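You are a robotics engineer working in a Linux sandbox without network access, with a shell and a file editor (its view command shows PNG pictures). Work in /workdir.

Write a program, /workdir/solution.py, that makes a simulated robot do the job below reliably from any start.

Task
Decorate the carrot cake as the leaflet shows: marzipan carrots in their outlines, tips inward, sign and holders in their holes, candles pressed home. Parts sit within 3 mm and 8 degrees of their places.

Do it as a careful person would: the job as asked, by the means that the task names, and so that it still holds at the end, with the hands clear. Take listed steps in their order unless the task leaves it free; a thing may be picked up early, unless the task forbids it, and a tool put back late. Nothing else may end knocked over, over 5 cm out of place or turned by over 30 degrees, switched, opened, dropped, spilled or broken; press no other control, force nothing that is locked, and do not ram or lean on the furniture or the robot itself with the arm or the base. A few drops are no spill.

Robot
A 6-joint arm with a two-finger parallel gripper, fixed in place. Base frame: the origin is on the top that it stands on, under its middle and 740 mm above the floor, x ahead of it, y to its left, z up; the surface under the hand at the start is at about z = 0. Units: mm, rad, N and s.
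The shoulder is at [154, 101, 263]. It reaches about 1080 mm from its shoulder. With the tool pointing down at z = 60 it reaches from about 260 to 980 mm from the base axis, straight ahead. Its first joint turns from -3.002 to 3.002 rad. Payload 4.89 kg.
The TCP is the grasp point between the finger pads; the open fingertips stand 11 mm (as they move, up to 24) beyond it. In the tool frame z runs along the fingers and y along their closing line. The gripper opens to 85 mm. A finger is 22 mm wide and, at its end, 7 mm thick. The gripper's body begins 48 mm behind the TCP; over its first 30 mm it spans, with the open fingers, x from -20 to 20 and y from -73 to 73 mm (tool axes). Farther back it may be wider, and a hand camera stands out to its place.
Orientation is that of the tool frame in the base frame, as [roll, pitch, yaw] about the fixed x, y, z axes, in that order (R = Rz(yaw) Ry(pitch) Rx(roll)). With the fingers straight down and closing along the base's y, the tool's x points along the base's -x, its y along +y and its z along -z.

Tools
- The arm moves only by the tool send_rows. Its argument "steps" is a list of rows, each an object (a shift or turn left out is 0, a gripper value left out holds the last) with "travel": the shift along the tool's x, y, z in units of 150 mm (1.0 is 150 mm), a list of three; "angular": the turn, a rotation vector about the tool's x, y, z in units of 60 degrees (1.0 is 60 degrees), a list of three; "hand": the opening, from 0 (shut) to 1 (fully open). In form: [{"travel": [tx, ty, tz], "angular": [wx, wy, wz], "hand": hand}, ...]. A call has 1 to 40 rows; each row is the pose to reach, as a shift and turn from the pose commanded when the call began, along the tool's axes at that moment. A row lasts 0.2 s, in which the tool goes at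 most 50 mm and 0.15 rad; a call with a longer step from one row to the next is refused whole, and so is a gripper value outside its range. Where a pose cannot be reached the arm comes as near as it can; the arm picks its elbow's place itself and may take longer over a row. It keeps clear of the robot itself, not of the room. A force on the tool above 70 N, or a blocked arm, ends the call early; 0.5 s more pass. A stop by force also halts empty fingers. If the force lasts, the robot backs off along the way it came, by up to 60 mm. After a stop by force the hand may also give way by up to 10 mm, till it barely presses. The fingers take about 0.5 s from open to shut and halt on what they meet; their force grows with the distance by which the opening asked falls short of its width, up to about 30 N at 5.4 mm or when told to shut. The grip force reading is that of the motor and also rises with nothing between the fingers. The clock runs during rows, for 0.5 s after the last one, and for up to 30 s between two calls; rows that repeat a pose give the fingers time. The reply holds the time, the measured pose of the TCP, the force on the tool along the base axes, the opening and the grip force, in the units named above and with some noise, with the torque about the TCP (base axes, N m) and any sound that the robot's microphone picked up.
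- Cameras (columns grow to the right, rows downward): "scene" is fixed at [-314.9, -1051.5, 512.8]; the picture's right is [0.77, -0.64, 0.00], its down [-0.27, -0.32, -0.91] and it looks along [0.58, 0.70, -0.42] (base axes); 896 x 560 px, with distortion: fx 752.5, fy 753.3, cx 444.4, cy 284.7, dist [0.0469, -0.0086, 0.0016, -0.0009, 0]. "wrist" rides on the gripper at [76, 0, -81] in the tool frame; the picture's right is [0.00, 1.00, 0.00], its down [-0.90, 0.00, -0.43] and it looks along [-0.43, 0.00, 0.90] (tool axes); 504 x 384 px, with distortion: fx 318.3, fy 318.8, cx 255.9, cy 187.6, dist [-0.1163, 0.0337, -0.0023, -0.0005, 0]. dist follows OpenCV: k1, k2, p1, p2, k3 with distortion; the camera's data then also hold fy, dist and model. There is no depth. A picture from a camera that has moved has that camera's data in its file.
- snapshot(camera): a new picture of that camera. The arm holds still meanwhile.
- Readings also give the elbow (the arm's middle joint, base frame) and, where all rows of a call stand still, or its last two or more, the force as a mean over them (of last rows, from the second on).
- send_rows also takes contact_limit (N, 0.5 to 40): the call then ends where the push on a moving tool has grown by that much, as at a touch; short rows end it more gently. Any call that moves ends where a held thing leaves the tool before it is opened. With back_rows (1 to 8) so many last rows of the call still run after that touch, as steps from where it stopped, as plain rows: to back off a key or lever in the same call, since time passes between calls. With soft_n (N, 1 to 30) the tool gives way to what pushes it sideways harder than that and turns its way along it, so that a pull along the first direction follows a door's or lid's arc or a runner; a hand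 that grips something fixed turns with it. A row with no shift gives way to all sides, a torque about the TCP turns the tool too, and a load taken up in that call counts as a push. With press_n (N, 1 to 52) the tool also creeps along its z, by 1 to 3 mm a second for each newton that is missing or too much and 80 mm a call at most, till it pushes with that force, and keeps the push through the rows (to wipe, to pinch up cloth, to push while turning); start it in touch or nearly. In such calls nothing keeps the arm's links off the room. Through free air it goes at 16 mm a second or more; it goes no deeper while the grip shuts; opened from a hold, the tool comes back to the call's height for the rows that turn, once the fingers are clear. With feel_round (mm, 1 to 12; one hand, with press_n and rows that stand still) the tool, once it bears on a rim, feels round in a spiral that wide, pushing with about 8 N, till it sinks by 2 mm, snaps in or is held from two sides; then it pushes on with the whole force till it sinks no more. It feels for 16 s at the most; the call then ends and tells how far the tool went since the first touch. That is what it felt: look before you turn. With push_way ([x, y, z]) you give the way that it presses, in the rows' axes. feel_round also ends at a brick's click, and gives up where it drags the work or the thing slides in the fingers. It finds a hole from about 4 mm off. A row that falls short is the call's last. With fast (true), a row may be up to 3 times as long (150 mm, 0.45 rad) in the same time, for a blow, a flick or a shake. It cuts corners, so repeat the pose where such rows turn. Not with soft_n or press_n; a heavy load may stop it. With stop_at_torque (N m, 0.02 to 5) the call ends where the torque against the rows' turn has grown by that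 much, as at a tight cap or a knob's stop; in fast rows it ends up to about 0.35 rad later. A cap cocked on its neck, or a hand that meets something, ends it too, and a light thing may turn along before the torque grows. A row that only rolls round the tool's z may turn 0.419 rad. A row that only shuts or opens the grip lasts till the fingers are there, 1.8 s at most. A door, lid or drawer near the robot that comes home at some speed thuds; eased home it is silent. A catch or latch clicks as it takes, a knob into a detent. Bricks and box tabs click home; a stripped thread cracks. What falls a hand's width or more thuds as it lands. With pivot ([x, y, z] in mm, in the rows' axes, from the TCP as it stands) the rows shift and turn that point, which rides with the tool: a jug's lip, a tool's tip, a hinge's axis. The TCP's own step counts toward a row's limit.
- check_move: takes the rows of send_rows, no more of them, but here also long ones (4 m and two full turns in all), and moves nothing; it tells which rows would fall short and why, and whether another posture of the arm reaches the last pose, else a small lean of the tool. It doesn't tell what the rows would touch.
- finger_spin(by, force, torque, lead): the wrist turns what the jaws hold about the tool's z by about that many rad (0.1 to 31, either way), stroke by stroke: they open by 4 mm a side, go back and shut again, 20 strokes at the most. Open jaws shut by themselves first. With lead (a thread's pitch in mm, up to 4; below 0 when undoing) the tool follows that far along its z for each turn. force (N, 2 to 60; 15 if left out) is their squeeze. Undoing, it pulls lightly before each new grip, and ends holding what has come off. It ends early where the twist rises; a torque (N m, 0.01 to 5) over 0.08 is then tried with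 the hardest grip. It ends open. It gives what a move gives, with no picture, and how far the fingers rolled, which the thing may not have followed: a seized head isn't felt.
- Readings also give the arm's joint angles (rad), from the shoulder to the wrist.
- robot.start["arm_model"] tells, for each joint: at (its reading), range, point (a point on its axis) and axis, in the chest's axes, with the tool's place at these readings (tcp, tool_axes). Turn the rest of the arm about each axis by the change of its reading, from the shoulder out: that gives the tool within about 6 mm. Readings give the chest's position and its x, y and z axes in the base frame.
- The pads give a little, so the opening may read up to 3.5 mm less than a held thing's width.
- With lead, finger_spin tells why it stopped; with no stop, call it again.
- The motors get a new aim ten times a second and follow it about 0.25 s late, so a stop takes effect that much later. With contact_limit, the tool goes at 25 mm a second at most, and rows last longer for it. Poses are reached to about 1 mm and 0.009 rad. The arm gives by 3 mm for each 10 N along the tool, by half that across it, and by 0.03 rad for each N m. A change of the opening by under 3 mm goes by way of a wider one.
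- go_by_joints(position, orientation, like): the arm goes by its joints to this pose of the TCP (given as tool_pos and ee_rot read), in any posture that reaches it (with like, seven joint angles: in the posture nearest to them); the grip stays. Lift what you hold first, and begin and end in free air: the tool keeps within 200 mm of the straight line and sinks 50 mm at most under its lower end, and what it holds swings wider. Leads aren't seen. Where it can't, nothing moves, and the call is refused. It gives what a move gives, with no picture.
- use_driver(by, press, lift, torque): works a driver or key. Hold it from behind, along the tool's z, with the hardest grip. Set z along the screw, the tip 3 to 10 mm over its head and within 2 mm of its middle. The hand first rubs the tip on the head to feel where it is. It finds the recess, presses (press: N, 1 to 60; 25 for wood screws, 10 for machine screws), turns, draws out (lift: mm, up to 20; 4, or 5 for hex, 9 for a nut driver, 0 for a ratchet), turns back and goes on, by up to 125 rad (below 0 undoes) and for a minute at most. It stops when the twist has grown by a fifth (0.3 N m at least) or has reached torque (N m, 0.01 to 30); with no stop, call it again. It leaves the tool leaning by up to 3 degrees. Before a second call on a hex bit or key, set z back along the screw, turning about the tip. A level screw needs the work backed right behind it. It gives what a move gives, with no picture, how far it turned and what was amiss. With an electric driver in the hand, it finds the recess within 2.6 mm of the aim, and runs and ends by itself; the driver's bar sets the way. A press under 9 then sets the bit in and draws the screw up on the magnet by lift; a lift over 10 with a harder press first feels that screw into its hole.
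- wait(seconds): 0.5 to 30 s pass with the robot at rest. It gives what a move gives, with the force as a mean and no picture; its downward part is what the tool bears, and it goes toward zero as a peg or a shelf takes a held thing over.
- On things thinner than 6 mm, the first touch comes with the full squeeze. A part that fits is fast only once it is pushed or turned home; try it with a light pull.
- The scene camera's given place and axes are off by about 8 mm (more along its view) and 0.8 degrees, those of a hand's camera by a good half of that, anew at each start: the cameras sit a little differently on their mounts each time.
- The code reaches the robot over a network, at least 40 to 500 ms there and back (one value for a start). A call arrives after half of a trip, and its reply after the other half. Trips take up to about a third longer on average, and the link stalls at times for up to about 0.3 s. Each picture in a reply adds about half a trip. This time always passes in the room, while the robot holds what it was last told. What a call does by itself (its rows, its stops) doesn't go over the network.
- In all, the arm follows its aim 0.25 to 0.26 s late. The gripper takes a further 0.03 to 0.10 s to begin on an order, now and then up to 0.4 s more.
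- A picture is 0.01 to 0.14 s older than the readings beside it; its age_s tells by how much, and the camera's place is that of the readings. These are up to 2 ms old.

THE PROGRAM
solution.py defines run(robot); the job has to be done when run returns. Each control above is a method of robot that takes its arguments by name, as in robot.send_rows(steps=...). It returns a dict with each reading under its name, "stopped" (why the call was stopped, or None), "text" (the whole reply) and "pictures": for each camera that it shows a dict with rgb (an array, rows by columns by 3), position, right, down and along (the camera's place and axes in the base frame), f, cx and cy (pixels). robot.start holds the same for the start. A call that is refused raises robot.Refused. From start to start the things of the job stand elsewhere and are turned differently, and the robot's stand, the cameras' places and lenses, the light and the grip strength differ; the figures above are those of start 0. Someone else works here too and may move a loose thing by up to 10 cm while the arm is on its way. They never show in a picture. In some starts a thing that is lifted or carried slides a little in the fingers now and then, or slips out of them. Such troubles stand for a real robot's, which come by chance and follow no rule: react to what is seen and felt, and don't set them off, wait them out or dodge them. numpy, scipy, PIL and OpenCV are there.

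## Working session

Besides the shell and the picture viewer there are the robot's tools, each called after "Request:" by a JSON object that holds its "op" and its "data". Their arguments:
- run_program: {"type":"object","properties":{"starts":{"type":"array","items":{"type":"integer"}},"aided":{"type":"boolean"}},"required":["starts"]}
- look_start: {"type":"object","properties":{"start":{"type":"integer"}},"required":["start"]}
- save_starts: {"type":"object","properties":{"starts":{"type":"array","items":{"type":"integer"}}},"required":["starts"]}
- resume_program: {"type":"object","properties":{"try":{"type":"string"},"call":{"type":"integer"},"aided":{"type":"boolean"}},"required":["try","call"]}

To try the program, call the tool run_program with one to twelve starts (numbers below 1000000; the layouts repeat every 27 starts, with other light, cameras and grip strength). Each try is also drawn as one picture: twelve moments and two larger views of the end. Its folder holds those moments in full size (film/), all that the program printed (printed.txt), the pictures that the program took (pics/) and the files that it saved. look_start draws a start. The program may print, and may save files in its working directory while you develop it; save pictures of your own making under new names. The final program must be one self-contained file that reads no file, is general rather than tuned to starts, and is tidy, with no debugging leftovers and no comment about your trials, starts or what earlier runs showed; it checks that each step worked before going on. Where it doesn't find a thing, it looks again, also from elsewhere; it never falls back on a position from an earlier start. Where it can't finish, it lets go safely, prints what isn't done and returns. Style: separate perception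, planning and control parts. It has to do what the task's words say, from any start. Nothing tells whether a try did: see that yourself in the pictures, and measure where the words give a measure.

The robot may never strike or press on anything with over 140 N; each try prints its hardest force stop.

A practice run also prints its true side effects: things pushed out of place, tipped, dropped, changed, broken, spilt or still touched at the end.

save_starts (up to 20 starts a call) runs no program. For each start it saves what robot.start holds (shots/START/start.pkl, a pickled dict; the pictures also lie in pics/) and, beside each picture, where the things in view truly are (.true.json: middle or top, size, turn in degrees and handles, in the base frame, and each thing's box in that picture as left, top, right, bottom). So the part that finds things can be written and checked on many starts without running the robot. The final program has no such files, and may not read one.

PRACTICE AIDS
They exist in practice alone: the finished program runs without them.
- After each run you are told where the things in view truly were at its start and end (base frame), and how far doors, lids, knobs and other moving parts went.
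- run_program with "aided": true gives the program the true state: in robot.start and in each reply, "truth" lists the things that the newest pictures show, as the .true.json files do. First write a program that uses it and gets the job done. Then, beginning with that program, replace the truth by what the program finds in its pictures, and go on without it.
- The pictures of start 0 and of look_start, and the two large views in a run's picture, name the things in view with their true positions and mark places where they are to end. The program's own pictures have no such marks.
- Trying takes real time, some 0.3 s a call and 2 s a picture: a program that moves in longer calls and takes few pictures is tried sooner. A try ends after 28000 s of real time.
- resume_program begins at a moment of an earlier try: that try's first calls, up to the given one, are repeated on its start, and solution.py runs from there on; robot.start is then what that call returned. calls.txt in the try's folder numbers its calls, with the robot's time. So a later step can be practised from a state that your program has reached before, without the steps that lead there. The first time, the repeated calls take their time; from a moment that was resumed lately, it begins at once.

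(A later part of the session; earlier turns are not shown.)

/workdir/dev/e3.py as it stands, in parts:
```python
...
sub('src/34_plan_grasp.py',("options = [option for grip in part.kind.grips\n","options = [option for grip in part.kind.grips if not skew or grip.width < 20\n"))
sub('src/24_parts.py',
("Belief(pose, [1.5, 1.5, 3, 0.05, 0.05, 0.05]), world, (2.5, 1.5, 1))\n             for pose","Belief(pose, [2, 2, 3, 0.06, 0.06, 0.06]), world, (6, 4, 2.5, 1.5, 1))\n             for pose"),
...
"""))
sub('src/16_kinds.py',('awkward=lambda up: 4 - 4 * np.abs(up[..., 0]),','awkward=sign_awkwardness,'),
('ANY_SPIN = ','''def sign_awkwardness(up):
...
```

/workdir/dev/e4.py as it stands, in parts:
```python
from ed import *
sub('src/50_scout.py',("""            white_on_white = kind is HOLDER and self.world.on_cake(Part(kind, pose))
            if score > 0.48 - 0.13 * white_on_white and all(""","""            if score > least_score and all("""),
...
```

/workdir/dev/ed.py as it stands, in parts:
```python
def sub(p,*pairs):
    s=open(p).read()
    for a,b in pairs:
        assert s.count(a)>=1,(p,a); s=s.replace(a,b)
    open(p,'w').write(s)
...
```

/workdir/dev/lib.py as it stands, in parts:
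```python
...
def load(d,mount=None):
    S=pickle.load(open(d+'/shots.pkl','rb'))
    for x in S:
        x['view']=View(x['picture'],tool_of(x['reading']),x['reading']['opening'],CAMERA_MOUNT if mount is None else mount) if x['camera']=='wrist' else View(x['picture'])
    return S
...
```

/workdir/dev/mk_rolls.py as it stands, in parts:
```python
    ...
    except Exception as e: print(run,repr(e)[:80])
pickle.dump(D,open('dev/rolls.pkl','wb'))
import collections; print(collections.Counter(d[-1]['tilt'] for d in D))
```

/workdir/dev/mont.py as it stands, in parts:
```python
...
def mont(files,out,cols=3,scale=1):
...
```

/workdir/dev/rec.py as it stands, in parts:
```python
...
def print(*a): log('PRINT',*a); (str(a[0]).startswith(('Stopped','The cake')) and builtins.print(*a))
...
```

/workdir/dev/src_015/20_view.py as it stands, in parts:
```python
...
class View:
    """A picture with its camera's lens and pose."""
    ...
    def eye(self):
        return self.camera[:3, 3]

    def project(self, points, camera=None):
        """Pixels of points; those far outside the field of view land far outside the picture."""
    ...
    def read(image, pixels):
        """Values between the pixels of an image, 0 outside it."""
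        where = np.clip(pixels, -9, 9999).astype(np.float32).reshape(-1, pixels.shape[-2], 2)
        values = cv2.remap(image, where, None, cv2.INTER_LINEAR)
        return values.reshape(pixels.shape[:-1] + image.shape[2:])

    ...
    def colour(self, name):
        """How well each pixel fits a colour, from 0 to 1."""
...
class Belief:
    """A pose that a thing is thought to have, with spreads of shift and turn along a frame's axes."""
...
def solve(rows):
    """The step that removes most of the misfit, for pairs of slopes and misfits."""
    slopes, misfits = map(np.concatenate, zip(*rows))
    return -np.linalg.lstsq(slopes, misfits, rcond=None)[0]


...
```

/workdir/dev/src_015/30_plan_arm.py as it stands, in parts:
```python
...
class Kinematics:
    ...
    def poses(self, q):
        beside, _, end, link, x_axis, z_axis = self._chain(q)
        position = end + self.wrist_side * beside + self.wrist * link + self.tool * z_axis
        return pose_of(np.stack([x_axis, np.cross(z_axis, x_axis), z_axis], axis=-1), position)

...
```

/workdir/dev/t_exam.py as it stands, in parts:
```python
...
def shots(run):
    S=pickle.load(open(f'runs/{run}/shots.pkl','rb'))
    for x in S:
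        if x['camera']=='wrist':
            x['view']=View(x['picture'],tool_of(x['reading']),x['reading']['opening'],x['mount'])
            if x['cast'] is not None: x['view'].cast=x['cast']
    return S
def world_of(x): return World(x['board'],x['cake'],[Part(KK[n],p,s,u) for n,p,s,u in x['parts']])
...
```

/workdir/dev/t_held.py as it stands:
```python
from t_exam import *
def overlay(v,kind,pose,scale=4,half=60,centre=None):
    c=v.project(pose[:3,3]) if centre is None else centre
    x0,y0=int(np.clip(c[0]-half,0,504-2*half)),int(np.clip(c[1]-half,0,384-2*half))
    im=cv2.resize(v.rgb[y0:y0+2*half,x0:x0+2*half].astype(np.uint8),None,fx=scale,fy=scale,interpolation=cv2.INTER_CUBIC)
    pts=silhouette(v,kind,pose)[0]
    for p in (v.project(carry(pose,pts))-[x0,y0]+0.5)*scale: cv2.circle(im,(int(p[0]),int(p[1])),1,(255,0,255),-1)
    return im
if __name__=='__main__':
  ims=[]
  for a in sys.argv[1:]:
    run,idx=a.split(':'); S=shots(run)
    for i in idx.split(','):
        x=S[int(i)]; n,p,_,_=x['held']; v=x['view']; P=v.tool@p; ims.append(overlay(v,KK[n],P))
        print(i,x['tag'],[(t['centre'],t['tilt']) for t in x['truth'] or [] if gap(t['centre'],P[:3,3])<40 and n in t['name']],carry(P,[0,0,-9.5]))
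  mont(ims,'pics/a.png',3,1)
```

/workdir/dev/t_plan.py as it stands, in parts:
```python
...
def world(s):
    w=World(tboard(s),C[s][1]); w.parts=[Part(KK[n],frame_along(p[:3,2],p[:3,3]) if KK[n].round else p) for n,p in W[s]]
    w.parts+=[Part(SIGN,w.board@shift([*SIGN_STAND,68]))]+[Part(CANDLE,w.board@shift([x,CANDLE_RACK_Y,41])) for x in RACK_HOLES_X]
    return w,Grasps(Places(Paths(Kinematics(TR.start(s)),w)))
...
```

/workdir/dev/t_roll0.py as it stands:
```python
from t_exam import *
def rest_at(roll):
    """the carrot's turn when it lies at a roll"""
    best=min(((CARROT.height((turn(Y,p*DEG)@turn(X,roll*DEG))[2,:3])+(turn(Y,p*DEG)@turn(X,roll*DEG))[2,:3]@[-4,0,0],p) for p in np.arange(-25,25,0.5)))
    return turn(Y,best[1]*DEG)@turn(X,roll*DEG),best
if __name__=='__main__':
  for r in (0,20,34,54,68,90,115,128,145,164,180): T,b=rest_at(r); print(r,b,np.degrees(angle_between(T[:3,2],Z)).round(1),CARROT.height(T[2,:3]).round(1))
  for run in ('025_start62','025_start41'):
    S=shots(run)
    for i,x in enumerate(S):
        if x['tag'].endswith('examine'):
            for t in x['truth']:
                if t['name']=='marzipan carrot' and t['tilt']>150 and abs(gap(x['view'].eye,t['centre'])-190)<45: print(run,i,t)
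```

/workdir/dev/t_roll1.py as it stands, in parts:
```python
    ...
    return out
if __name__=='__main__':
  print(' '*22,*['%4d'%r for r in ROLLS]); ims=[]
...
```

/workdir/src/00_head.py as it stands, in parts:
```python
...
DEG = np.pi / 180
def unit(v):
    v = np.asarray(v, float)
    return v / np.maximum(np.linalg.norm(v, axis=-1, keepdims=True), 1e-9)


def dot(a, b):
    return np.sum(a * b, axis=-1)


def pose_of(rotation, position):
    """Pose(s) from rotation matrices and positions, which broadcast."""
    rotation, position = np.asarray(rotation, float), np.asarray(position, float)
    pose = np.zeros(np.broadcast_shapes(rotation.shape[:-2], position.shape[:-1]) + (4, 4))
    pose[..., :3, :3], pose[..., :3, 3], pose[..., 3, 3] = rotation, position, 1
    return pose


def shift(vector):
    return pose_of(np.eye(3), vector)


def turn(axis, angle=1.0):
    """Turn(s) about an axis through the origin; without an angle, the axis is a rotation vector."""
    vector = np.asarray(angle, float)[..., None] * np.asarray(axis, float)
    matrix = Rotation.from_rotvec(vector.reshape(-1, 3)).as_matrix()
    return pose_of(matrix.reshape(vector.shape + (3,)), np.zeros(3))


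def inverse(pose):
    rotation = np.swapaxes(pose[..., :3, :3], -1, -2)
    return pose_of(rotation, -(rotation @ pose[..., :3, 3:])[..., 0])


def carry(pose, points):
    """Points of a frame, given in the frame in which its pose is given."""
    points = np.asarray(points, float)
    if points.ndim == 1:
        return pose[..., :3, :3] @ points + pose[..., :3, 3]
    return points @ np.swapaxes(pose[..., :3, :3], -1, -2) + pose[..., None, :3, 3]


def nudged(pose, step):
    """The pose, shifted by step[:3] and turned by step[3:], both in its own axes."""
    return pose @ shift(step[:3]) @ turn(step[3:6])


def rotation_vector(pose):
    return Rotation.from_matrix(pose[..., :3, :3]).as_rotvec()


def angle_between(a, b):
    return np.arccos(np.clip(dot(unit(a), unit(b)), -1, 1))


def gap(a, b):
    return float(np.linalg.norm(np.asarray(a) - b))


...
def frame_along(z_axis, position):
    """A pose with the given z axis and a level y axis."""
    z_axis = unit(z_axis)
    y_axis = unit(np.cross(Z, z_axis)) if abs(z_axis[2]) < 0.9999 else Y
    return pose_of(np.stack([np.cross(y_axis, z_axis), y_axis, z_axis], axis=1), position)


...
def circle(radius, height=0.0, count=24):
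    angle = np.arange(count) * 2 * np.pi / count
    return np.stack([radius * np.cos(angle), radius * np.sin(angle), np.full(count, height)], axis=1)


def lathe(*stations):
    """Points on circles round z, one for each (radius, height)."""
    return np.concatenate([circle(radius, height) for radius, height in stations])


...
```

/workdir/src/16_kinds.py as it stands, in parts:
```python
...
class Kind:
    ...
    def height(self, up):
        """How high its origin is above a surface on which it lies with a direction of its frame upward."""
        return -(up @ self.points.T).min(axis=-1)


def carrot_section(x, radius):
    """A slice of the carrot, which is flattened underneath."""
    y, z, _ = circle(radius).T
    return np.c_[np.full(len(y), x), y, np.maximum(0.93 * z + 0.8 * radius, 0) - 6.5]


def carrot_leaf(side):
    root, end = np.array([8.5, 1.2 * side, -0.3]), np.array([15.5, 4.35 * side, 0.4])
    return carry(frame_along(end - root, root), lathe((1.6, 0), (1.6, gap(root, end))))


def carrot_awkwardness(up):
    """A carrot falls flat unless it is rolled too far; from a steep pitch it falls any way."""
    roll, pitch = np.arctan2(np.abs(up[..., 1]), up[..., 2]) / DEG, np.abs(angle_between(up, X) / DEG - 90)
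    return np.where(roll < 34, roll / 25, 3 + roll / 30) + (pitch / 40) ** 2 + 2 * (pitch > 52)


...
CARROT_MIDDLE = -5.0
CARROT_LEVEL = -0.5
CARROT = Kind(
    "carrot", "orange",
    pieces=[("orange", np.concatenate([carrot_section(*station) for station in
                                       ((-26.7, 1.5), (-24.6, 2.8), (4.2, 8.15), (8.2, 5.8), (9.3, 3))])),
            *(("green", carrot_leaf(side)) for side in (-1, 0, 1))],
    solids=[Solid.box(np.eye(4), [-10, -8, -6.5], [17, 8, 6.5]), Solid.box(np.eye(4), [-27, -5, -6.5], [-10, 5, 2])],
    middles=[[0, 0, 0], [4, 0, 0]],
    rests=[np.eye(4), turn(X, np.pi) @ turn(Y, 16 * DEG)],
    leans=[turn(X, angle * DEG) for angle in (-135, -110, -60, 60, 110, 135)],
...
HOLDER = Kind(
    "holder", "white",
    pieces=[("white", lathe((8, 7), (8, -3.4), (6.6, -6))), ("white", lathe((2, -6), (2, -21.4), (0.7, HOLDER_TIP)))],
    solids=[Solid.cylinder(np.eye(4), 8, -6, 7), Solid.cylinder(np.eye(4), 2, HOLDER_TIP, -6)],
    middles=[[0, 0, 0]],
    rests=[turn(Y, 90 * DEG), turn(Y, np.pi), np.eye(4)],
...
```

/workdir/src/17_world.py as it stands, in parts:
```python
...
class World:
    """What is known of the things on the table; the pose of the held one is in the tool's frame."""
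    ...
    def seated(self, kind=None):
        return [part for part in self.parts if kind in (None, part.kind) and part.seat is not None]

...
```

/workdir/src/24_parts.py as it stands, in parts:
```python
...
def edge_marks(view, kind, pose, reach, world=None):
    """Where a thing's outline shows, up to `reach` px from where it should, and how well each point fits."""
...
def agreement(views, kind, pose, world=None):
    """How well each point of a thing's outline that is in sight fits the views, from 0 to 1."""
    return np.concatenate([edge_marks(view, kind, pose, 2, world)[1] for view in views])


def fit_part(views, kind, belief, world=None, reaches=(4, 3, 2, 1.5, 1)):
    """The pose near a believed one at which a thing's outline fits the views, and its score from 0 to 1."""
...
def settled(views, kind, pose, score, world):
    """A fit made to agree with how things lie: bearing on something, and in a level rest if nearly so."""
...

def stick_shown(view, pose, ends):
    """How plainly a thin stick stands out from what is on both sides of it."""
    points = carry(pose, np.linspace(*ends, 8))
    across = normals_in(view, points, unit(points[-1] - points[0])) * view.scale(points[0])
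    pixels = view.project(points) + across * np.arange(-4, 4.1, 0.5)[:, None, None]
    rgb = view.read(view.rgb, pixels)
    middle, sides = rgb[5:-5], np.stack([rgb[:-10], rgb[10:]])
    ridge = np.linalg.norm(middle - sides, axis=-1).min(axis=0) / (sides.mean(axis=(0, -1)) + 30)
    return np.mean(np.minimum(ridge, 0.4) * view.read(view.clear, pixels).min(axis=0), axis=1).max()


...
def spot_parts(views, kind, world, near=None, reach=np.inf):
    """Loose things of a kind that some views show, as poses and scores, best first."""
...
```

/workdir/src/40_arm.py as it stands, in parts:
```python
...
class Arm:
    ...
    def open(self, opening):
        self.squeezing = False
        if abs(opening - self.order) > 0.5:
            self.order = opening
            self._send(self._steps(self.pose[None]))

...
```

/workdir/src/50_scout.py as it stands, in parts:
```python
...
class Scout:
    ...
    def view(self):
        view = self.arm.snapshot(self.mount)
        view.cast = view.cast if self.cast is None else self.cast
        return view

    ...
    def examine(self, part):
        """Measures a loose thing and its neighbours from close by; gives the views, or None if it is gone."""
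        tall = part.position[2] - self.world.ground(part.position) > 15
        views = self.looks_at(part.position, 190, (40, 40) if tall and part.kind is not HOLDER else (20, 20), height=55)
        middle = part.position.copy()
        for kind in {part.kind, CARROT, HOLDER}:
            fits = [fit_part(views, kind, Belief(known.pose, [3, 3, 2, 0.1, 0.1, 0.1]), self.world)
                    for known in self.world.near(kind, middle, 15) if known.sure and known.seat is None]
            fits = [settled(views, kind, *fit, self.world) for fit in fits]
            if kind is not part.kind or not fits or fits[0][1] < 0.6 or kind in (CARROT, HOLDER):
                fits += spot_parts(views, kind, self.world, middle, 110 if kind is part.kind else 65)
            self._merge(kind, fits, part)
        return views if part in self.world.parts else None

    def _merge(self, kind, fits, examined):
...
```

```bash
cd /workdir && cat > dev/fit_rolls.py <<'E'
from t_roll1 import *
from scipy.optimize import least_squares
def mkview(r):
    rgb,focal,centre,lens,tool,opening,camera,cast=r
    v=View(dict(rgb=rgb,f=focal[0],fy=focal[1],cx=centre[0],cy=centre[1],dist=lens),tool,opening,inverse(tool)@camera); v.cast=cast; return v
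def data():
    return [(run,i,[mkview(r) for r in V],World(b,c),t) for run,i,V,b,c,t in pickle.load(open('dev/rolls.pkl','rb'))]
NAMES='x0 r0 x1 r1 x2 r2 x3 r3 x4 r4 a b lrx lry lrz lex ley lez lr midx'.split()
P0=np.array([-26.7,1.5,-24.6,2.8,4.2,8.15,8.2,5.8,9.3,3, .93,.8, 8.5,1.2,-.3,15.5,4.35,.4,1.6,0, 0,0])
def pieces(p):
    def sec(x,r,up):
        y,z,_=circle(r).T; return np.c_[np.full(len(y),x),y,np.maximum(p[10]*z+p[11]*r+up,0)-6.5]
    def leaf(s):
        root,end=np.array([p[12],p[13]*s,p[14]]),np.array([p[15]+p[19]*(s==0),p[16]*s,p[17]])
        return carry(frame_along(end-root,root),lathe((p[18],0),(p[18],gap(root,end))))
    return [('orange',np.concatenate([sec(x,r,u) for (x,r),u in zip(p[:10].reshape(5,2),[0,0,0,p[20],p[21]])]))]+[('green',leaf(s)) for s in(-1,0,1)]
def kind_of(p): return replace(CARROT,pieces=pieces(p))
ROLL={0:(0,0),54:(54,-5),55:(54,-5),68:(68,-7),115:(115.6,-13),128:(129.5,-14),145:(148,-15.5),164:(180,-16)}
def start_pose(K,V,w,t):
    c=np.array(t['centre'],float); F=[]; roll,pitch=ROLL[t['tilt']]
    for s in ((1,-1) if 0<roll<180 else (1,)):
        R=turn(Y,pitch*DEG)@turn(X,s*roll*DEG); P=turn(Z,t['yaw']*DEG)@R; P[:3,3]=c+P[:3,0]*5; P[2,3]=(10 if c[2]>12 else 0)+K.height(R[2,:3])
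        F.append(fit_part(V,K,Belief(P,[3,3,0.4,0.003,0.003,0.2]),None,(3,2,1.5,1)))
    return max(F,key=lambda f:f[1])
def sd(view,pts,pose,pix):
    q=view.project(carry(pose,pts)); ring=cv2.convexHull(q.astype(np.float32),returnPoints=False)[:,0]; ring=np.r_[ring,ring[0]]
    e=np.diff(q[ring],axis=0); o=unit(e)[:,::-1]*[1,-1]; return (pix@o.T-dot(o,q[ring[:-1]])).max(axis=1)
if __name__=='__main__':
  D=data(); import collections; cnt=collections.Counter(); E=[]
  for d in D:
    cnt[d[-1]['tilt']]+=1
    if cnt[d[-1]['tilt']]<=9: E.append(d)
  p=P0.copy()
  for it in range(4):
    K=kind_of(p); obs=[]; sc=collections.defaultdict(list)
    for run,i,V,w,t in E:
        P,s=start_pose(K,V,w,t); sc[t['tilt']].append(s)
        if s<0.55: continue
        M=[]
        for v in V:
            m,_=edge_marks(v,K,P,3); ok=m.weight>0.5
            col=v.read(v.colour('green'),(m.pixels-2*m.directions)[None])[0]>v.read(v.colour('orange'),(m.pixels-2*m.directions)[None])[0]
            M.append((v,m.pixels[ok],col[ok]))
        obs.append((P,M,10 if t['centre'][2]>12 else 0))
    print({k:round(np.mean(v),2) for k,v in sorted(sc.items())},flush=True)
    if it==3: break
    def res(p,P,M,g):
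        pc=pieces(p); r=[]
        for v,pix,green in M:
            d=np.array([sd(v,pts,P,pix) for _,pts in pc]); r.append(np.where(green,d[1:].min(0),d[0]))
        return np.r_[np.concatenate(r),5*(carry(P,pc[0][1])[:,2].min()-g)]
    H=np.diag(1/np.r_[[1.5]*10,.1,.1,[1.5]*8,1.5,1.5]**2); g=H@(p-P0)
    for P,M,gr in obs:
        r=res(p,P,M,gr); w=1/np.sqrt(1+(r/0.7)**2); w[-1]=1
        Jp=np.array([(res(p+0.02*e,P,M,gr)-r)/0.02 for e in np.eye(len(p))]).T*w[:,None]
        mv=[shift(0.02*e)@P for e in np.eye(3)]+[pose_of(turn(Z,0.002)[:3,:3]@P[:3,:3],P[:3,3])]
        Jq=np.array([(res(p,Q,M,gr)-r)/0.02 for Q in mv]).T*w[:,None]
        N=np.eye(len(r))-Jq@np.linalg.pinv(Jq); H=H+Jp.T@N@Jp; g=g+Jp.T@N@(r*w)
    p=p-np.linalg.solve(H,g); print(p.round(2).tolist(),flush=True)
E
time ./py dev/fit_rolls.py
```

```text
{0: np.float64(0.81), 54: np.float64(0.79), 68: np.float64(0.8), 115: np.float64(0.76), 128: np.float64(0.82), 145: np.float64(0.89), 164: np.float64(0.76)}
[-26.27, 1.44, -23.72, 3.01, 4.58, 7.97, 8.46, 5.89, 9.5, 3.76, 0.98, 0.82, 8.65, 1.08, -0.08, 15.82, 4.38, 0.36, 1.64, 0.04, -0.05, 0.54]
{0: np.float64(0.83), 54: np.float64(0.82), 68: np.float64(0.82), 115: np.float64(0.78), 128: np.float64(0.83), 145: np.float64(0.9), 164: np.float64(0.77)}
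[-26.01, 1.44, -23.24, 3.12, 4.85, 7.92, 8.55, 5.98, 9.74, 3.96, 1.0, 0.8, 8.68, 0.98, -0.14, 16.03, 4.41, 0.17, 1.66, 0.06, -0.0, 0.78]
{0: np.float64(0.83), 54: np.float64(0.83), 68: np.float64(0.84), 115: np.float64(0.79), 128: np.float64(0.84), 145: np.float64(0.9), 164: np.float64(0.77)}
[-25.87, 1.44, -22.97, 3.17, 4.99, 7.88, 8.5, 6.13, 9.89, 4.06, 1.01, 0.79, 8.64, 0.89, -0.19, 16.17, 4.43, 0.03, 1.67, 0.07, -0.01, 0.92]
{0: np.float64(0.84), 54: np.float64(0.83), 68: np.float64(0.85), 115: np.float64(0.79), 128: np.float64(0.84), 145: np.float64(0.9), 164: np.float64(0.77)}
real	0m41.379s
user	0m38.514s
sys	0m2.400s
```

```bash
cd /workdir && cat > dev/t_roll2.py <<'E'
from fit_rolls import *
p=np.array([-25.87, 1.44, -22.97, 3.17, 4.99, 7.88, 8.5, 6.13, 9.89, 4.06, 1.01, 0.79, 8.64, 0.89, -0.19, 16.17, 4.43, 0.03, 1.67, 0.07, -0.01, 0.92]); p[[0,2,4,6,8,12,15]]-=0.3
K=kind_of(p); ims=[]
if __name__=='__main__':
 for run,i,V,w,t in data():
    if t['tilt'] not in(0,164): continue
    a,b=start_pose(K,V,w,dict(t,tilt=0)),start_pose(K,V,w,dict(t,tilt=164))
    fr=fit_part(V,K,Belief(b[0],[3,3,3,.2,.2,.2]),None,(2,1.5,1))
    print(run,i,t['tilt'],'%.2f %.2f d %.2f'%(a[1],b[1],a[1]-b[1]),'free %.2f'%fr[1],np.degrees(rotation_vector(inverse(b[0])@fr[0])).round(),(fr[0]-b[0])[2,3].round(1),[int(np.degrees(angle_between(v.eye-a[0][:3,3],Z))) for v in V])
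    if t['tilt']==164 and len(ims)<12: ims+=[overlay(v,K,b[0],7,25,v.project(carry(b[0],[8,0,0]))) for v in V]
 mont(ims,'pics/a.png',4,1)
E
./py dev/t_roll2.py
```

```text
015_start0 14 0 0.85 0.76 d 0.10 free 0.81 [ 8. -2.  2.] -0.8 [18, 38]
015_start12 9 0 0.79 0.67 d 0.13 free 0.80 [ 9. -3.  1.] -3.5 [20, 23]
015_start13 10 0 0.90 0.73 d 0.17 free 0.86 [-2. -4. -0.] -1.4 [19, 23]
015_start14 9 0 0.90 0.79 d 0.11 free 0.84 [-4. -2. -1.] -1.1 [20, 19]
015_start16 7 0 0.89 0.74 d 0.16 free 0.85 [-2. -3.  0.] -1.7 [21, 23]
015_start18 11 0 0.65 0.64 d 0.01 free 0.66 [ 1. -2. -0.] -0.3 [20, 19]
015_start19 13 0 0.77 0.72 d 0.05 free 0.77 [ 9. -5.  1.] -0.4 [19, 21]
015_start20 19 0 0.87 0.80 d 0.08 free 0.86 [ 4. -4.  0.] -0.9 [20, 23]
015_start20 27 164 0.68 0.77 d -0.09 free 0.91 [-5. -5. -2.] 0.1 [30, 17]
015_start20 57 164 0.63 0.79 d -0.16 free 0.93 [-6. -5.  0.] 0.3 [20, 23]
015_start26 9 0 0.89 0.74 d 0.15 free 0.86 [-5. -4. -1.] -1.8 [20, 19]
015_start5 9 0 0.88 0.80 d 0.09 free 0.86 [-2. -2. -0.] -0.8 [19, 23]
015_start8 9 0 0.86 0.65 d 0.21 free 0.83 [-1. -1. -0.] -1.8 [15, 22]
015_start9 8 0 0.86 0.78 d 0.08 free 0.84 [-4. -4. -1.] -0.9 [19, 22]
017_start18 12 0 0.63 0.59 d 0.04 free 0.63 [-0. -4.  1.] -0.8 [19, 19]
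017_start19 13 0 0.86 0.76 d 0.11 free 0.80 [ 4. -2.  0.] -1.0 [22, 16]
017_start5 7 0 0.80 0.77 d 0.03 free 0.81 [-10.  -3.  -1.] -0.5 [20, 19]
017_start8 12 0 0.84 0.66 d 0.19 free 0.79 [ 1. -2. -0.] -1.4 [19, 22]
025_start34 8 0 0.88 0.71 d 0.17 free 0.87 [-0. -3.  0.] -2.3 [18, 23]
025_start41 6 0 0.86 0.78 d 0.08 free 0.82 [-7. -3. -1.] -0.6 [19, 19]
025_start41 24 164 0.64 0.72 d -0.08 free 0.89 [-12.  -5.  -1.] 0.1 [23, 15]
025_start43 8 0 0.81 0.72 d 0.09 free 0.77 [-3. -3. -1.] -1.2 [16, 40]
025_start53 9 0 0.90 0.73 d 0.17 free 0.86 [ 1. -2.  0.] -2.1 [20, 23]
025_start62 10 0 0.84 0.79 d 0.05 free 0.83 [-3. -3. -1.] -0.6 [16, 24]
025_start62 23 164 0.64 0.75 d -0.11 free 0.91 [-4. -5.  0.] 0.1 [24, 15]
025_start62 50 164 0.73 0.80 d -0.07 free 0.92 [-5. -6.  1.] 0.3 [16, 25]
025_start62 55 164 0.67 0.78 d -0.11 free 0.92 [-6. -5. -2.] -0.0 [20, 24]
025_start62 58 164 0.73 0.78 d -0.04 free 0.91 [-1. -5.  0.] -0.3 [20, 19]
```

View /workdir/pics/a.png

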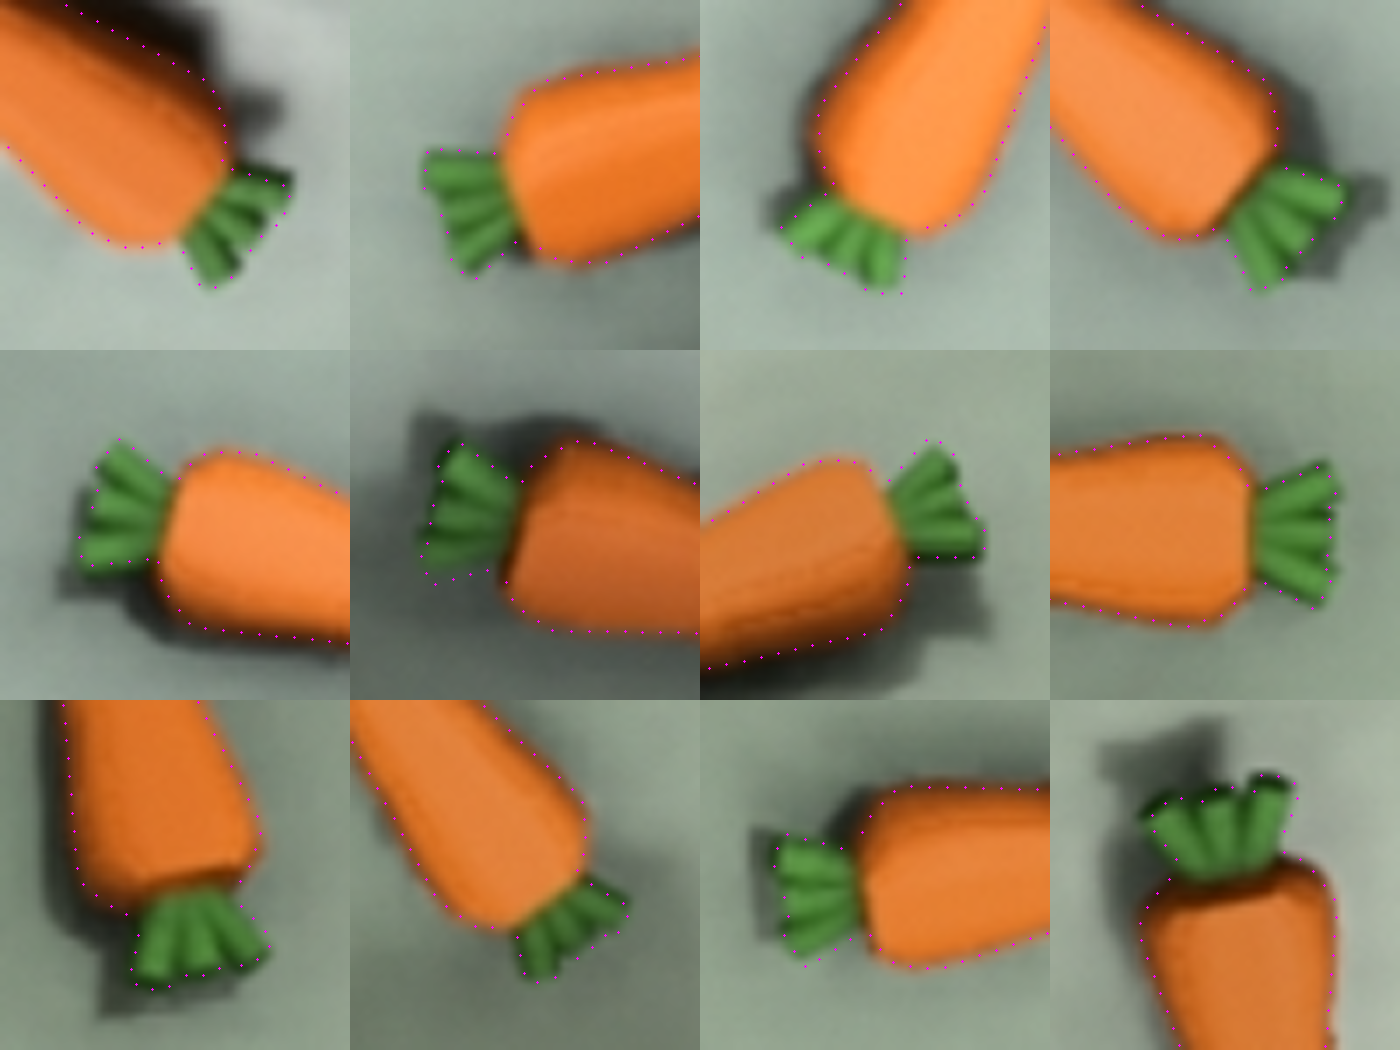

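```bash
cd /workdir && cat > dev/fit_rolls2.py <<'E'
from fit_rolls import *
import collections
P0=np.array([-26.2,1.5,-23.5,3.0,4.6,7.9,8.3,6.1,9.6,4.0, 1.0,.8, 8.4,1,-.2,15.8,4.4,.1,1.65,0, 0,0.9,0,0])
def pieces(p):
    def sec(x,r,up):
        y,z,_=circle(r).T; return np.c_[np.full(len(y),x),y,np.maximum(p[10]*z+p[11]*r+up,0)-6.5]
    def leaf(s):
        root,end=np.array([p[12],p[13]*s,p[14]]),np.array([p[15]+p[19]*(s==0),p[16]*s,p[17]])
        return carry(frame_along(end-root,root),lathe((p[18],0),(p[18],gap(root,end))))
    return [('orange',np.concatenate([sec(x,r,u) for (x,r),u in zip(p[:10].reshape(5,2),[p[22],p[23],0,p[20],p[21]])]))]+[('green',leaf(s)) for s in(-1,0,1)]
def kind_of(p): return replace(CARROT,pieces=pieces(p))
if __name__=='__main__':
  D=data(); cnt=collections.Counter(); E=[]
  for d in D:
    cnt[d[-1]['tilt']]+=1
    if cnt[d[-1]['tilt']]<=9: E.append(d)
  p=P0.copy(); poses=[start_pose(kind_of(p),V,w,t)[0] for run,i,V,w,t in E]
  for it in range(7):
    K=kind_of(p); obs=[]; sc=collections.defaultdict(list)
    for n,(run,i,V,w,t) in enumerate(E):
        P=poses[n]; s=agreement(V,K,P).mean()
        sc[t['tilt']].append([s,abs(np.degrees(np.arctan2(P[2,1],P[2,2]))),np.degrees(np.arcsin(P[2,0]))])
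        if s<0.55: continue
        M=[]
        for v in V:
            m,_=edge_marks(v,K,P,3); ok=m.weight>0.5
            col=v.read(v.colour('green'),(m.pixels-2*m.directions)[None])[0]>v.read(v.colour('orange'),(m.pixels-2*m.directions)[None])[0]
            M.append((v,m.pixels[ok],col[ok]))
        obs.append((n,M,10 if t['centre'][2]>12 else 0,t))
    print({k:np.median(v,axis=0).round(2).tolist() for k,v in sorted(sc.items())},flush=True)
    if it==6: break
    def res(p,P,M,g,t):
        pc=pieces(p); r=[]
        for v,pix,green in M:
            d=np.array([sd(v,pts,P,pix) for _,pts in pc]); r.append(np.where(green,d[1:].min(0),d[0]))
        z=carry(P,pc[0][1])[:,2]-g
        tilt=[3*np.degrees(P[2,0]),3*np.degrees(P[2,1])] if t['tilt']==0 else [3*(np.degrees(angle_between(P[:3,2],Z))-t['tilt']),0]
        return np.r_[np.concatenate(r),4*z[48:].min(),2*z[:48].min(),tilt,0.5*(carry(P,[-5,0,0])[2]-t['centre'][2])]
    H=np.diag(1/np.r_[[1.5]*10,.1,.2,[1.5]*8,1.5,1.5,2,2]**2); g=H@(p-P0); J=[]
    for n,M,gr,t in obs:
        P=poses[n]; r=res(p,P,M,gr,t); w=1/np.sqrt(1+(r/0.7)**2); w[-5:]=1
        Jp=np.array([(res(p+0.02*e,P,M,gr,t)-r)/0.02 for e in np.eye(len(p))]).T*w[:,None]
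        Jq=np.array([(res(p,nudged(P,e*h),M,gr,t)-r)/h for e,h in zip(np.eye(6),[.02]*3+[.002]*3)]).T*w[:,None]
        N=np.eye(len(r))-Jq@np.linalg.pinv(Jq); H=H+Jp.T@N@Jp; g=g+Jp.T@N@(r*w); J.append((n,Jp,Jq,r*w))
    e=np.zeros(len(p)); e[[0,2,4,6,8,12,15]]=1; H=H+10*np.outer(e,e); g=g+10*e*(e@(p-P0))
    dp=-np.linalg.solve(H,g); p=p+dp
    for n,Jp,Jq,r in J: poses[n]=nudged(poses[n],-np.linalg.lstsq(Jq,r+Jp@dp,rcond=None)[0])
  print(p.round(2).tolist(),flush=True)
E
time ./py dev/fit_rolls2.py
```

```text
{0: [0.85, 0.0, -0.01], 54: [0.83, 54.0, 4.99], 68: [0.88, 68.0, 6.98], 115: [0.84, 115.6, 12.98], 128: [0.86, 129.5, 13.98], 145: [0.9, 148.0, 15.49], 164: [0.77, 180.0, 15.95]}
{0: [0.86, 0.02, -0.07], 54: [0.84, 53.89, 4.45], 68: [0.89, 67.87, 6.31], 115: [0.86, 115.62, 12.11], 128: [0.87, 129.24, 13.56], 145: [0.89, 148.18, 15.38], 164: [0.78, 175.48, 15.76]}
{0: [0.87, 0.02, -0.06], 54: [0.85, 53.87, 4.56], 68: [0.89, 67.86, 6.2], 115: [0.86, 115.59, 11.68], 128: [0.87, 129.2, 13.03], 145: [0.89, 148.03, 15.02], 164: [0.78, 173.09, 14.51]}
{0: [0.87, 0.02, -0.06], 54: [0.86, 53.86, 4.61], 68: [0.9, 67.87, 6.16], 115: [0.86, 115.58, 11.52], 128: [0.87, 129.17, 12.89], 145: [0.89, 147.99, 14.9], 164: [0.79, 172.29, 14.06]}
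{0: [0.87, 0.01, -0.06], 54: [0.86, 53.87, 4.7], 68: [0.91, 67.86, 6.2], 115: [0.87, 115.58, 11.41], 128: [0.88, 129.15, 12.77], 145: [0.89, 147.87, 14.65], 164: [0.8, 171.14, 13.34]}
{0: [0.87, 0.01, -0.05], 54: [0.87, 53.86, 4.71], 68: [0.9, 67.86, 6.2], 115: [0.87, 115.57, 11.41], 128: [0.88, 129.14, 12.73], 145: [0.89, 147.84, 14.57], 164: [0.81, 170.79, 13.16]}
{0: [0.88, 0.01, -0.06], 54: [0.86, 53.87, 4.63], 68: [0.9, 67.86, 6.16], 115: [0.88, 115.57, 11.37], 128: [0.88, 129.14, 12.69], 145: [0.89, 147.88, 14.64], 164: [0.81, 170.47, 12.89]}
[-26.07, 1.57, -22.5, 3.44, 4.54, 7.8, 7.15, 7.05, 9.55, 4.58, 0.99, 0.76, 8.38, 0.87, -0.33, 15.95, 4.43, -0.29, 1.7, 0.09, -0.0, 0.24, -0.23, -0.02]
real	0m52.696s
user	0m50.176s
sys	0m2.255s
```

```bash
cd /workdir && cat > dev/t_roll3.py <<'E'
from fit_rolls2 import *
p=np.array([-26.07, 1.57, -22.5, 3.44, 4.54, 7.8, 7.15, 7.05, 9.55, 4.58, 0.99, 0.76, 8.38, 0.87, -0.33, 15.95, 4.43, -0.29, 1.7, 0.09, -0.0, 0.24, -0.23, -0.02])
K=kind_of(p)
def fit(V,t,roll,pitch,sp):
    c=np.array(t['centre'],float); R=turn(Y,-pitch*DEG)@turn(X,roll*DEG); P=turn(Z,t['yaw']*DEG)@R; P[:3,3]=c+P[:3,0]*5; P[2,3]=(10 if c[2]>12 else 0)+K.height(R[2,:3])
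    return fit_part(V,K,Belief(P,[3,3,0.4,sp,sp,0.2]),None,(3,2,1.5,1))
if __name__=='__main__':
 for run,i,V,w,t in data():
    if t['tilt'] not in(0,164): continue
    a=fit(V,t,0,0,.003)[1]
    print(run,i,t['tilt'],'%.2f'%a,*['%.2f'%(a-fit(V,t,r,pi,.003)[1]) for r,pi in((180,16),(180,14),(180,12),(180,10),(170,12),(-170,12))])
E
./py dev/t_roll3.py
```

```text
015_start0 14 0 0.85 0.10 0.09 0.12 0.17 0.13 0.10
015_start12 9 0 0.80 0.11 0.11 0.11 0.12 0.11 0.12
015_start13 10 0 0.91 0.16 0.16 0.20 0.24 0.19 0.22
015_start14 9 0 0.90 0.11 0.11 0.13 0.16 0.13 0.13
015_start16 7 0 0.91 0.14 0.14 0.16 0.19 0.16 0.18
015_start18 11 0 0.64 -0.02 -0.03 -0.04 -0.02 -0.03 -0.06
015_start19 13 0 0.76 0.06 0.04 0.03 0.03 0.05 0.01
015_start20 19 0 0.89 0.08 0.07 0.06 0.07 0.05 0.06
015_start20 27 164 0.67 -0.08 -0.15 -0.22 -0.23 -0.22 -0.18
015_start20 57 164 0.63 -0.14 -0.22 -0.27 -0.28 -0.28 -0.25
015_start26 9 0 0.89 0.15 0.16 0.20 0.23 0.18 0.22
015_start5 9 0 0.89 0.09 0.08 0.11 0.17 0.11 0.11
015_start8 9 0 0.86 0.19 0.23 0.30 0.34 0.29 0.30
015_start9 8 0 0.87 0.08 0.08 0.10 0.12 0.10 0.09
017_start18 12 0 0.63 0.01 -0.00 -0.00 0.00 0.00 -0.00
017_start19 13 0 0.86 0.10 0.12 0.16 0.18 0.14 0.13
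017_start5 7 0 0.80 0.03 0.03 0.03 0.07 0.02 0.06
017_start8 12 0 0.84 0.17 0.20 0.26 0.32 0.25 0.26
025_start34 8 0 0.88 0.16 0.19 0.22 0.24 0.19 0.22
025_start41 6 0 0.86 0.08 0.07 0.08 0.12 0.08 0.07
025_start41 24 164 0.63 -0.08 -0.16 -0.21 -0.25 -0.23 -0.18
025_start43 8 0 0.81 0.09 0.09 0.13 0.18 0.14 0.12
025_start53 9 0 0.89 0.14 0.15 0.17 0.16 0.16 0.15
025_start62 10 0 0.84 0.05 0.03 0.05 0.08 0.05 0.04
025_start62 23 164 0.63 -0.11 -0.18 -0.25 -0.28 -0.26 -0.22
025_start62 50 164 0.71 -0.07 -0.12 -0.17 -0.20 -0.19 -0.15
025_start62 55 164 0.66 -0.09 -0.16 -0.22 -0.24 -0.24 -0.19
025_start62 58 164 0.73 -0.04 -0.12 -0.17 -0.16 -0.16 -0.15
```

```bash
cd /workdir && cat > /tmp/p.py <<'E'
from ed import *
sub('src/16_kinds.py',
('np.maximum(0.93 * z + 0.8 * radius, 0) - 6.5]','np.maximum(z + 0.76 * radius, 0) - 6.5]'),
('''np.array([8.5, 1.2 * side, -0.3]), np.array([15.5, 4.35 * side, 0.4])
    return carry(frame_along(end - root, root), lathe((1.6, 0), (1.6, gap(root, end))))
''','''np.array([8.4, 0.9 * side, -0.3]), np.array([15.9, 4.4 * side, -0.3])
    return carry(frame_along(end - root, root), lathe((1.7, 0), (1.7, gap(root, end))))
'''),
('''    """A carrot falls flat unless it is rolled too far; from a steep pitch it falls any way."""
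    roll, pitch = np.arctan2(np.abs(up[..., 1]), up[..., 2]) / DEG, np.abs(angle_between(up, X) / DEG - 90)
    return np.where(roll < 34, roll / 25, 3 + roll / 30) + (pitch / 40) ** 2 + 2 * (pitch > 52)
''','''    """A carrot falls flat unless it is rolled too far; from a steep pitch it tumbles."""
    roll, pitch = np.arctan2(np.abs(up[..., 1]), up[..., 2]) / DEG, angle_between(up, X) / DEG - 90
    return np.minimum(roll / 25, 1.5) + ((pitch + roll / 12) / 25) ** 2
'''),
('''CARROT_LEVEL = -0.5
''','''CARROT_LEVEL = -0.5
CARROT_GIRTH = np.array([4.5, 0, -0.6])
CARROT_RADIUS = 7.8
CARROT_TAPER = 0.16
'''),
('((-26.7, 1.5), (-24.6, 2.8), (4.2, 8.15), (8.2, 5.8), (9.3, 3))','((-26.1, 1.5), (-22.5, 3.4), (4.5, CARROT_RADIUS), (7.2, 7), (9.5, 4.6))'),
('turn(X, np.pi) @ turn(Y, 16 * DEG)]','turn(X, np.pi) @ turn(Y, 11.5 * DEG)]'))
sub('src/24_parts.py',
('''def stick_shown(view''','''def right_way_up(views, pose, world):
    """A carrot's outline is much alike however it is rolled; this gives the best fit of all, and its score."""
    rolls = pose @ turn(unit([1, 0, CARROT_TAPER]), np.arange(6) * 60 * DEG)
    fits = [fit_part(views, CARROT, Belief(rolled, [2, 2, 2, 0.15, 0.15, 0.15]), world, (2, 1.5)) for rolled in rolls]
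    fits = [settled(views, CARROT, *fit, world) for fit in fits]
    return max(fits, key=lambda fit: fit[1] + 0.05 * (fit[0][2, 2] > 0.98))


def stick_shown(view'''))
sub('src/50_scout.py',
('''        return views if part in self.world.parts else None
''','''        if part.kind is CARROT:
            part.pose = right_way_up(views, part.pose, self.world)[0]
        return views if part in self.world.parts else None
'''))
E
./py /tmp/p.py; cat > dev/t_roll4.py <<'E'
from t_roll1 import *
import collections
T=0;n=0
for d in sorted(glob.glob('runs/015*')+glob.glob('runs/017*')+glob.glob('runs/025*')):
    run=d[5:]; S=shots(run); seen=set(); i=0; out=[]
    while i<len(S)-1:
        a,b=S[i],S[i+1]
        if not(a['tag'].endswith('examine') and b['tag'].endswith('examine')): i+=1; continue
        i+=2; V=[a['view'],b['view']]; w=world_of(b)
        for t in b['truth']:
            c=np.array(t['centre']); key=(tuple(c),t['tilt'])
            if t['name']!='marzipan carrot' or key in seen or c[2]>40 or max(abs(gap(v.eye,c)-190) for v in V)>14 or max(np.abs(v.project(c)-v.centre).max() for v in V)>110: continue
            seen.add(key); F=spot_parts(V,CARROT,w,c,40)
            if not F: out.append(f"t{t['tilt']} NONE"); continue
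            p,sc=min(F,key=lambda f:gap(carry(f[0],[-5,0,0]),c)); t0=time.process_time(); q,s2=right_way_up(V,p,w); T+=time.process_time()-t0; n+=1
            e=carry(q,[-5,0,0])-c; tl=lambda p:np.degrees(angle_between(p[:3,2],Z))
            if abs(e).max()>1.3 or abs(tl(q)-t['tilt'])>8 or abs(tl(p)-tl(q))>15: out.append(f"#{i-2} t{t['tilt']}>{tl(p):.0f}>{tl(q):.0f} {sc:.2f} {s2:.2f} ({e[0]:.1f},{e[1]:.1f},{e[2]:.1f})")
    print(run,len(seen),' | '.join(out),flush=True)
print(T/n)
E
time ./py dev/t_roll4.py
```

```text
015_start0 3 
015_start12 3 
015_start13 4 
015_start14 7 #53 t128>127>0 0.92 0.88 (1.6,0.9,1.5)
015_start16 4 
015_start18 6 #42 t128>117>114 0.79 0.79 (-0.1,-0.3,0.5) | #53 t128>116>113 0.77 0.77 (0.1,-0.6,0.4)
015_start19 9 #55 t115>130>132 0.64 0.63 (-0.8,-1.4,4.9)
015_start20 10 #35 t68>63>60 0.78 0.75 (0.1,0.4,0.1)
015_start26 17 
015_start5 4 #15 t40>58>59 0.83 0.83 (1.0,-0.1,0.5)
015_start8 10 #14 t68>39>63 0.66 0.73 (-0.3,0.2,0.0) | #57 t54>50>0 0.72 0.74 (-1.6,0.1,-0.5)
015_start9 6 
017_start18 8 #12 t0>168>0 0.64 0.67 (0.3,-0.7,-0.5) | #43 t18>150>0 0.75 0.71 (-0.7,-1.8,-3.8)
017_start19 5 
017_start5 5 
017_start8 12 #10 t68>56>55 0.71 0.71 (0.0,-0.0,0.3) | #28 t128>118>117 0.81 0.81 (-1.3,-0.1,0.5) | #36 t128>119>118 0.90 0.89 (-0.1,1.2,0.3) | #39 t128>120>119 0.83 0.83 (-0.2,0.9,0.4)
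025_start34 3 
025_start41 11 #24 t164>169>152 0.85 0.85 (-0.5,-0.4,0.5)
025_start43 4 
025_start47 0 
025_start53 6 
025_start62 15 
0.8714195180723677
real	4m49.484s
user	4m37.729s
sys	0m7.961s
```

```bash
cd /workdir && cat > dev/t_roll5.py <<'E'
from t_roll1 import *
AX=unit([1,0,CARROT_TAPER])
for run in ['025_start62','025_start41','025_start43','025_start53','025_start34','015_start12','015_start8','015_start0']:
    S=shots(run); i=0; out=[]
    while i<len(S)-1:
        a,b=S[i],S[i+1]
        if not(a['tag'].startswith('inspect') and b['tag'].startswith('inspect')): i+=1; continue
        i+=2; V=[a['view'],b['view']]; w=world_of(S[min(i,len(S)-1)])
        if len(w.seated(HOLDER))>0: continue
        for part in w.seated(CARROT):
            t=min([t for t in b['truth'] if 'carrot' in t['name']],key=lambda t:gap(t['centre'],part.position))
            sp=[2,2,2,.06,.06,.08]; p,s=fit_part(V,CARROT,Belief(part.pose,sp),w)
            alt=[fit_part(V,CARROT,Belief(shift(1.5*Z)@p@turn(AX,k*60*DEG),[2,2,1,.03,.03,.08]),w,(2,1.5,1))[1] for k in range(1,6)]
            out.append(f"t{t['tilt']}:{s:.2f}/{max(alt)-s:+.2f}@{60+60*np.argmax(alt)}")
    print(run,*out,flush=True)
E
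time ./py dev/t_roll5.py
```

```text
025_start62 t0:0.84/-0.08@60 t0:0.91/-0.15@180 t145:0.78/-0.01@60 t0:0.91/-0.14@120 t145:0.79/-0.05@180 t0:0.88/-0.09@180
025_start41 t0:0.85/-0.04@120 t0:0.88/-0.12@60 t0:0.86/-0.11@300 t0:0.84/-0.09@120 t0:0.88/-0.09@180 t0:0.87/-0.12@240
025_start43 t0:0.89/-0.12@300 t0:0.86/-0.13@300 t0:0.89/-0.08@180 t0:0.83/-0.08@180 t0:0.83/-0.09@180 t0:0.80/-0.05@120
025_start53 t0:0.81/-0.08@300 t0:0.88/-0.09@300 t0:0.91/-0.12@60 t0:0.91/-0.10@180 t0:0.89/-0.11@60 t0:0.90/-0.13@300 t0:0.91/-0.12@180 t0:0.88/-0.12@180
025_start34 t0:0.85/-0.08@180 t0:0.88/-0.09@300 t0:0.91/-0.09@240 t0:0.90/-0.12@240 t0:0.87/-0.10@180 t0:0.87/-0.06@120
015_start12 t6:0.85/-0.09@240 t6:0.82/-0.09@60 t6:0.83/-0.12@300 t6:0.83/-0.11@300 t6:0.84/-0.10@180 t6:0.89/-0.11@120 t6:0.82/-0.08@60 t6:0.90/-0.13@300 t6:0.82/-0.09@240 t6:0.89/-0.12@180 t6:0.90/-0.11@60 t6:0.89/-0.06@180
015_start8 t0:0.78/-0.11@300 t0:0.76/-0.16@240 t0:0.91/-0.13@180 t0:0.85/-0.10@60 t0:0.89/-0.15@180 t0:0.80/-0.10@300 t0:0.93/-0.17@180 t0:0.81/-0.08@300 t0:0.94/-0.16@180 t0:0.75/-0.08@300 t0:0.92/-0.14@180
015_start0 t0:0.91/-0.12@180 t0:0.91/-0.18@180 t0:0.81/-0.12@300 t0:0.93/-0.13@180 t0:0.83/-0.09@180 t0:0.83/-0.08@120
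real	0m43.492s
user	0m37.685s
sys	0m5.160s
```

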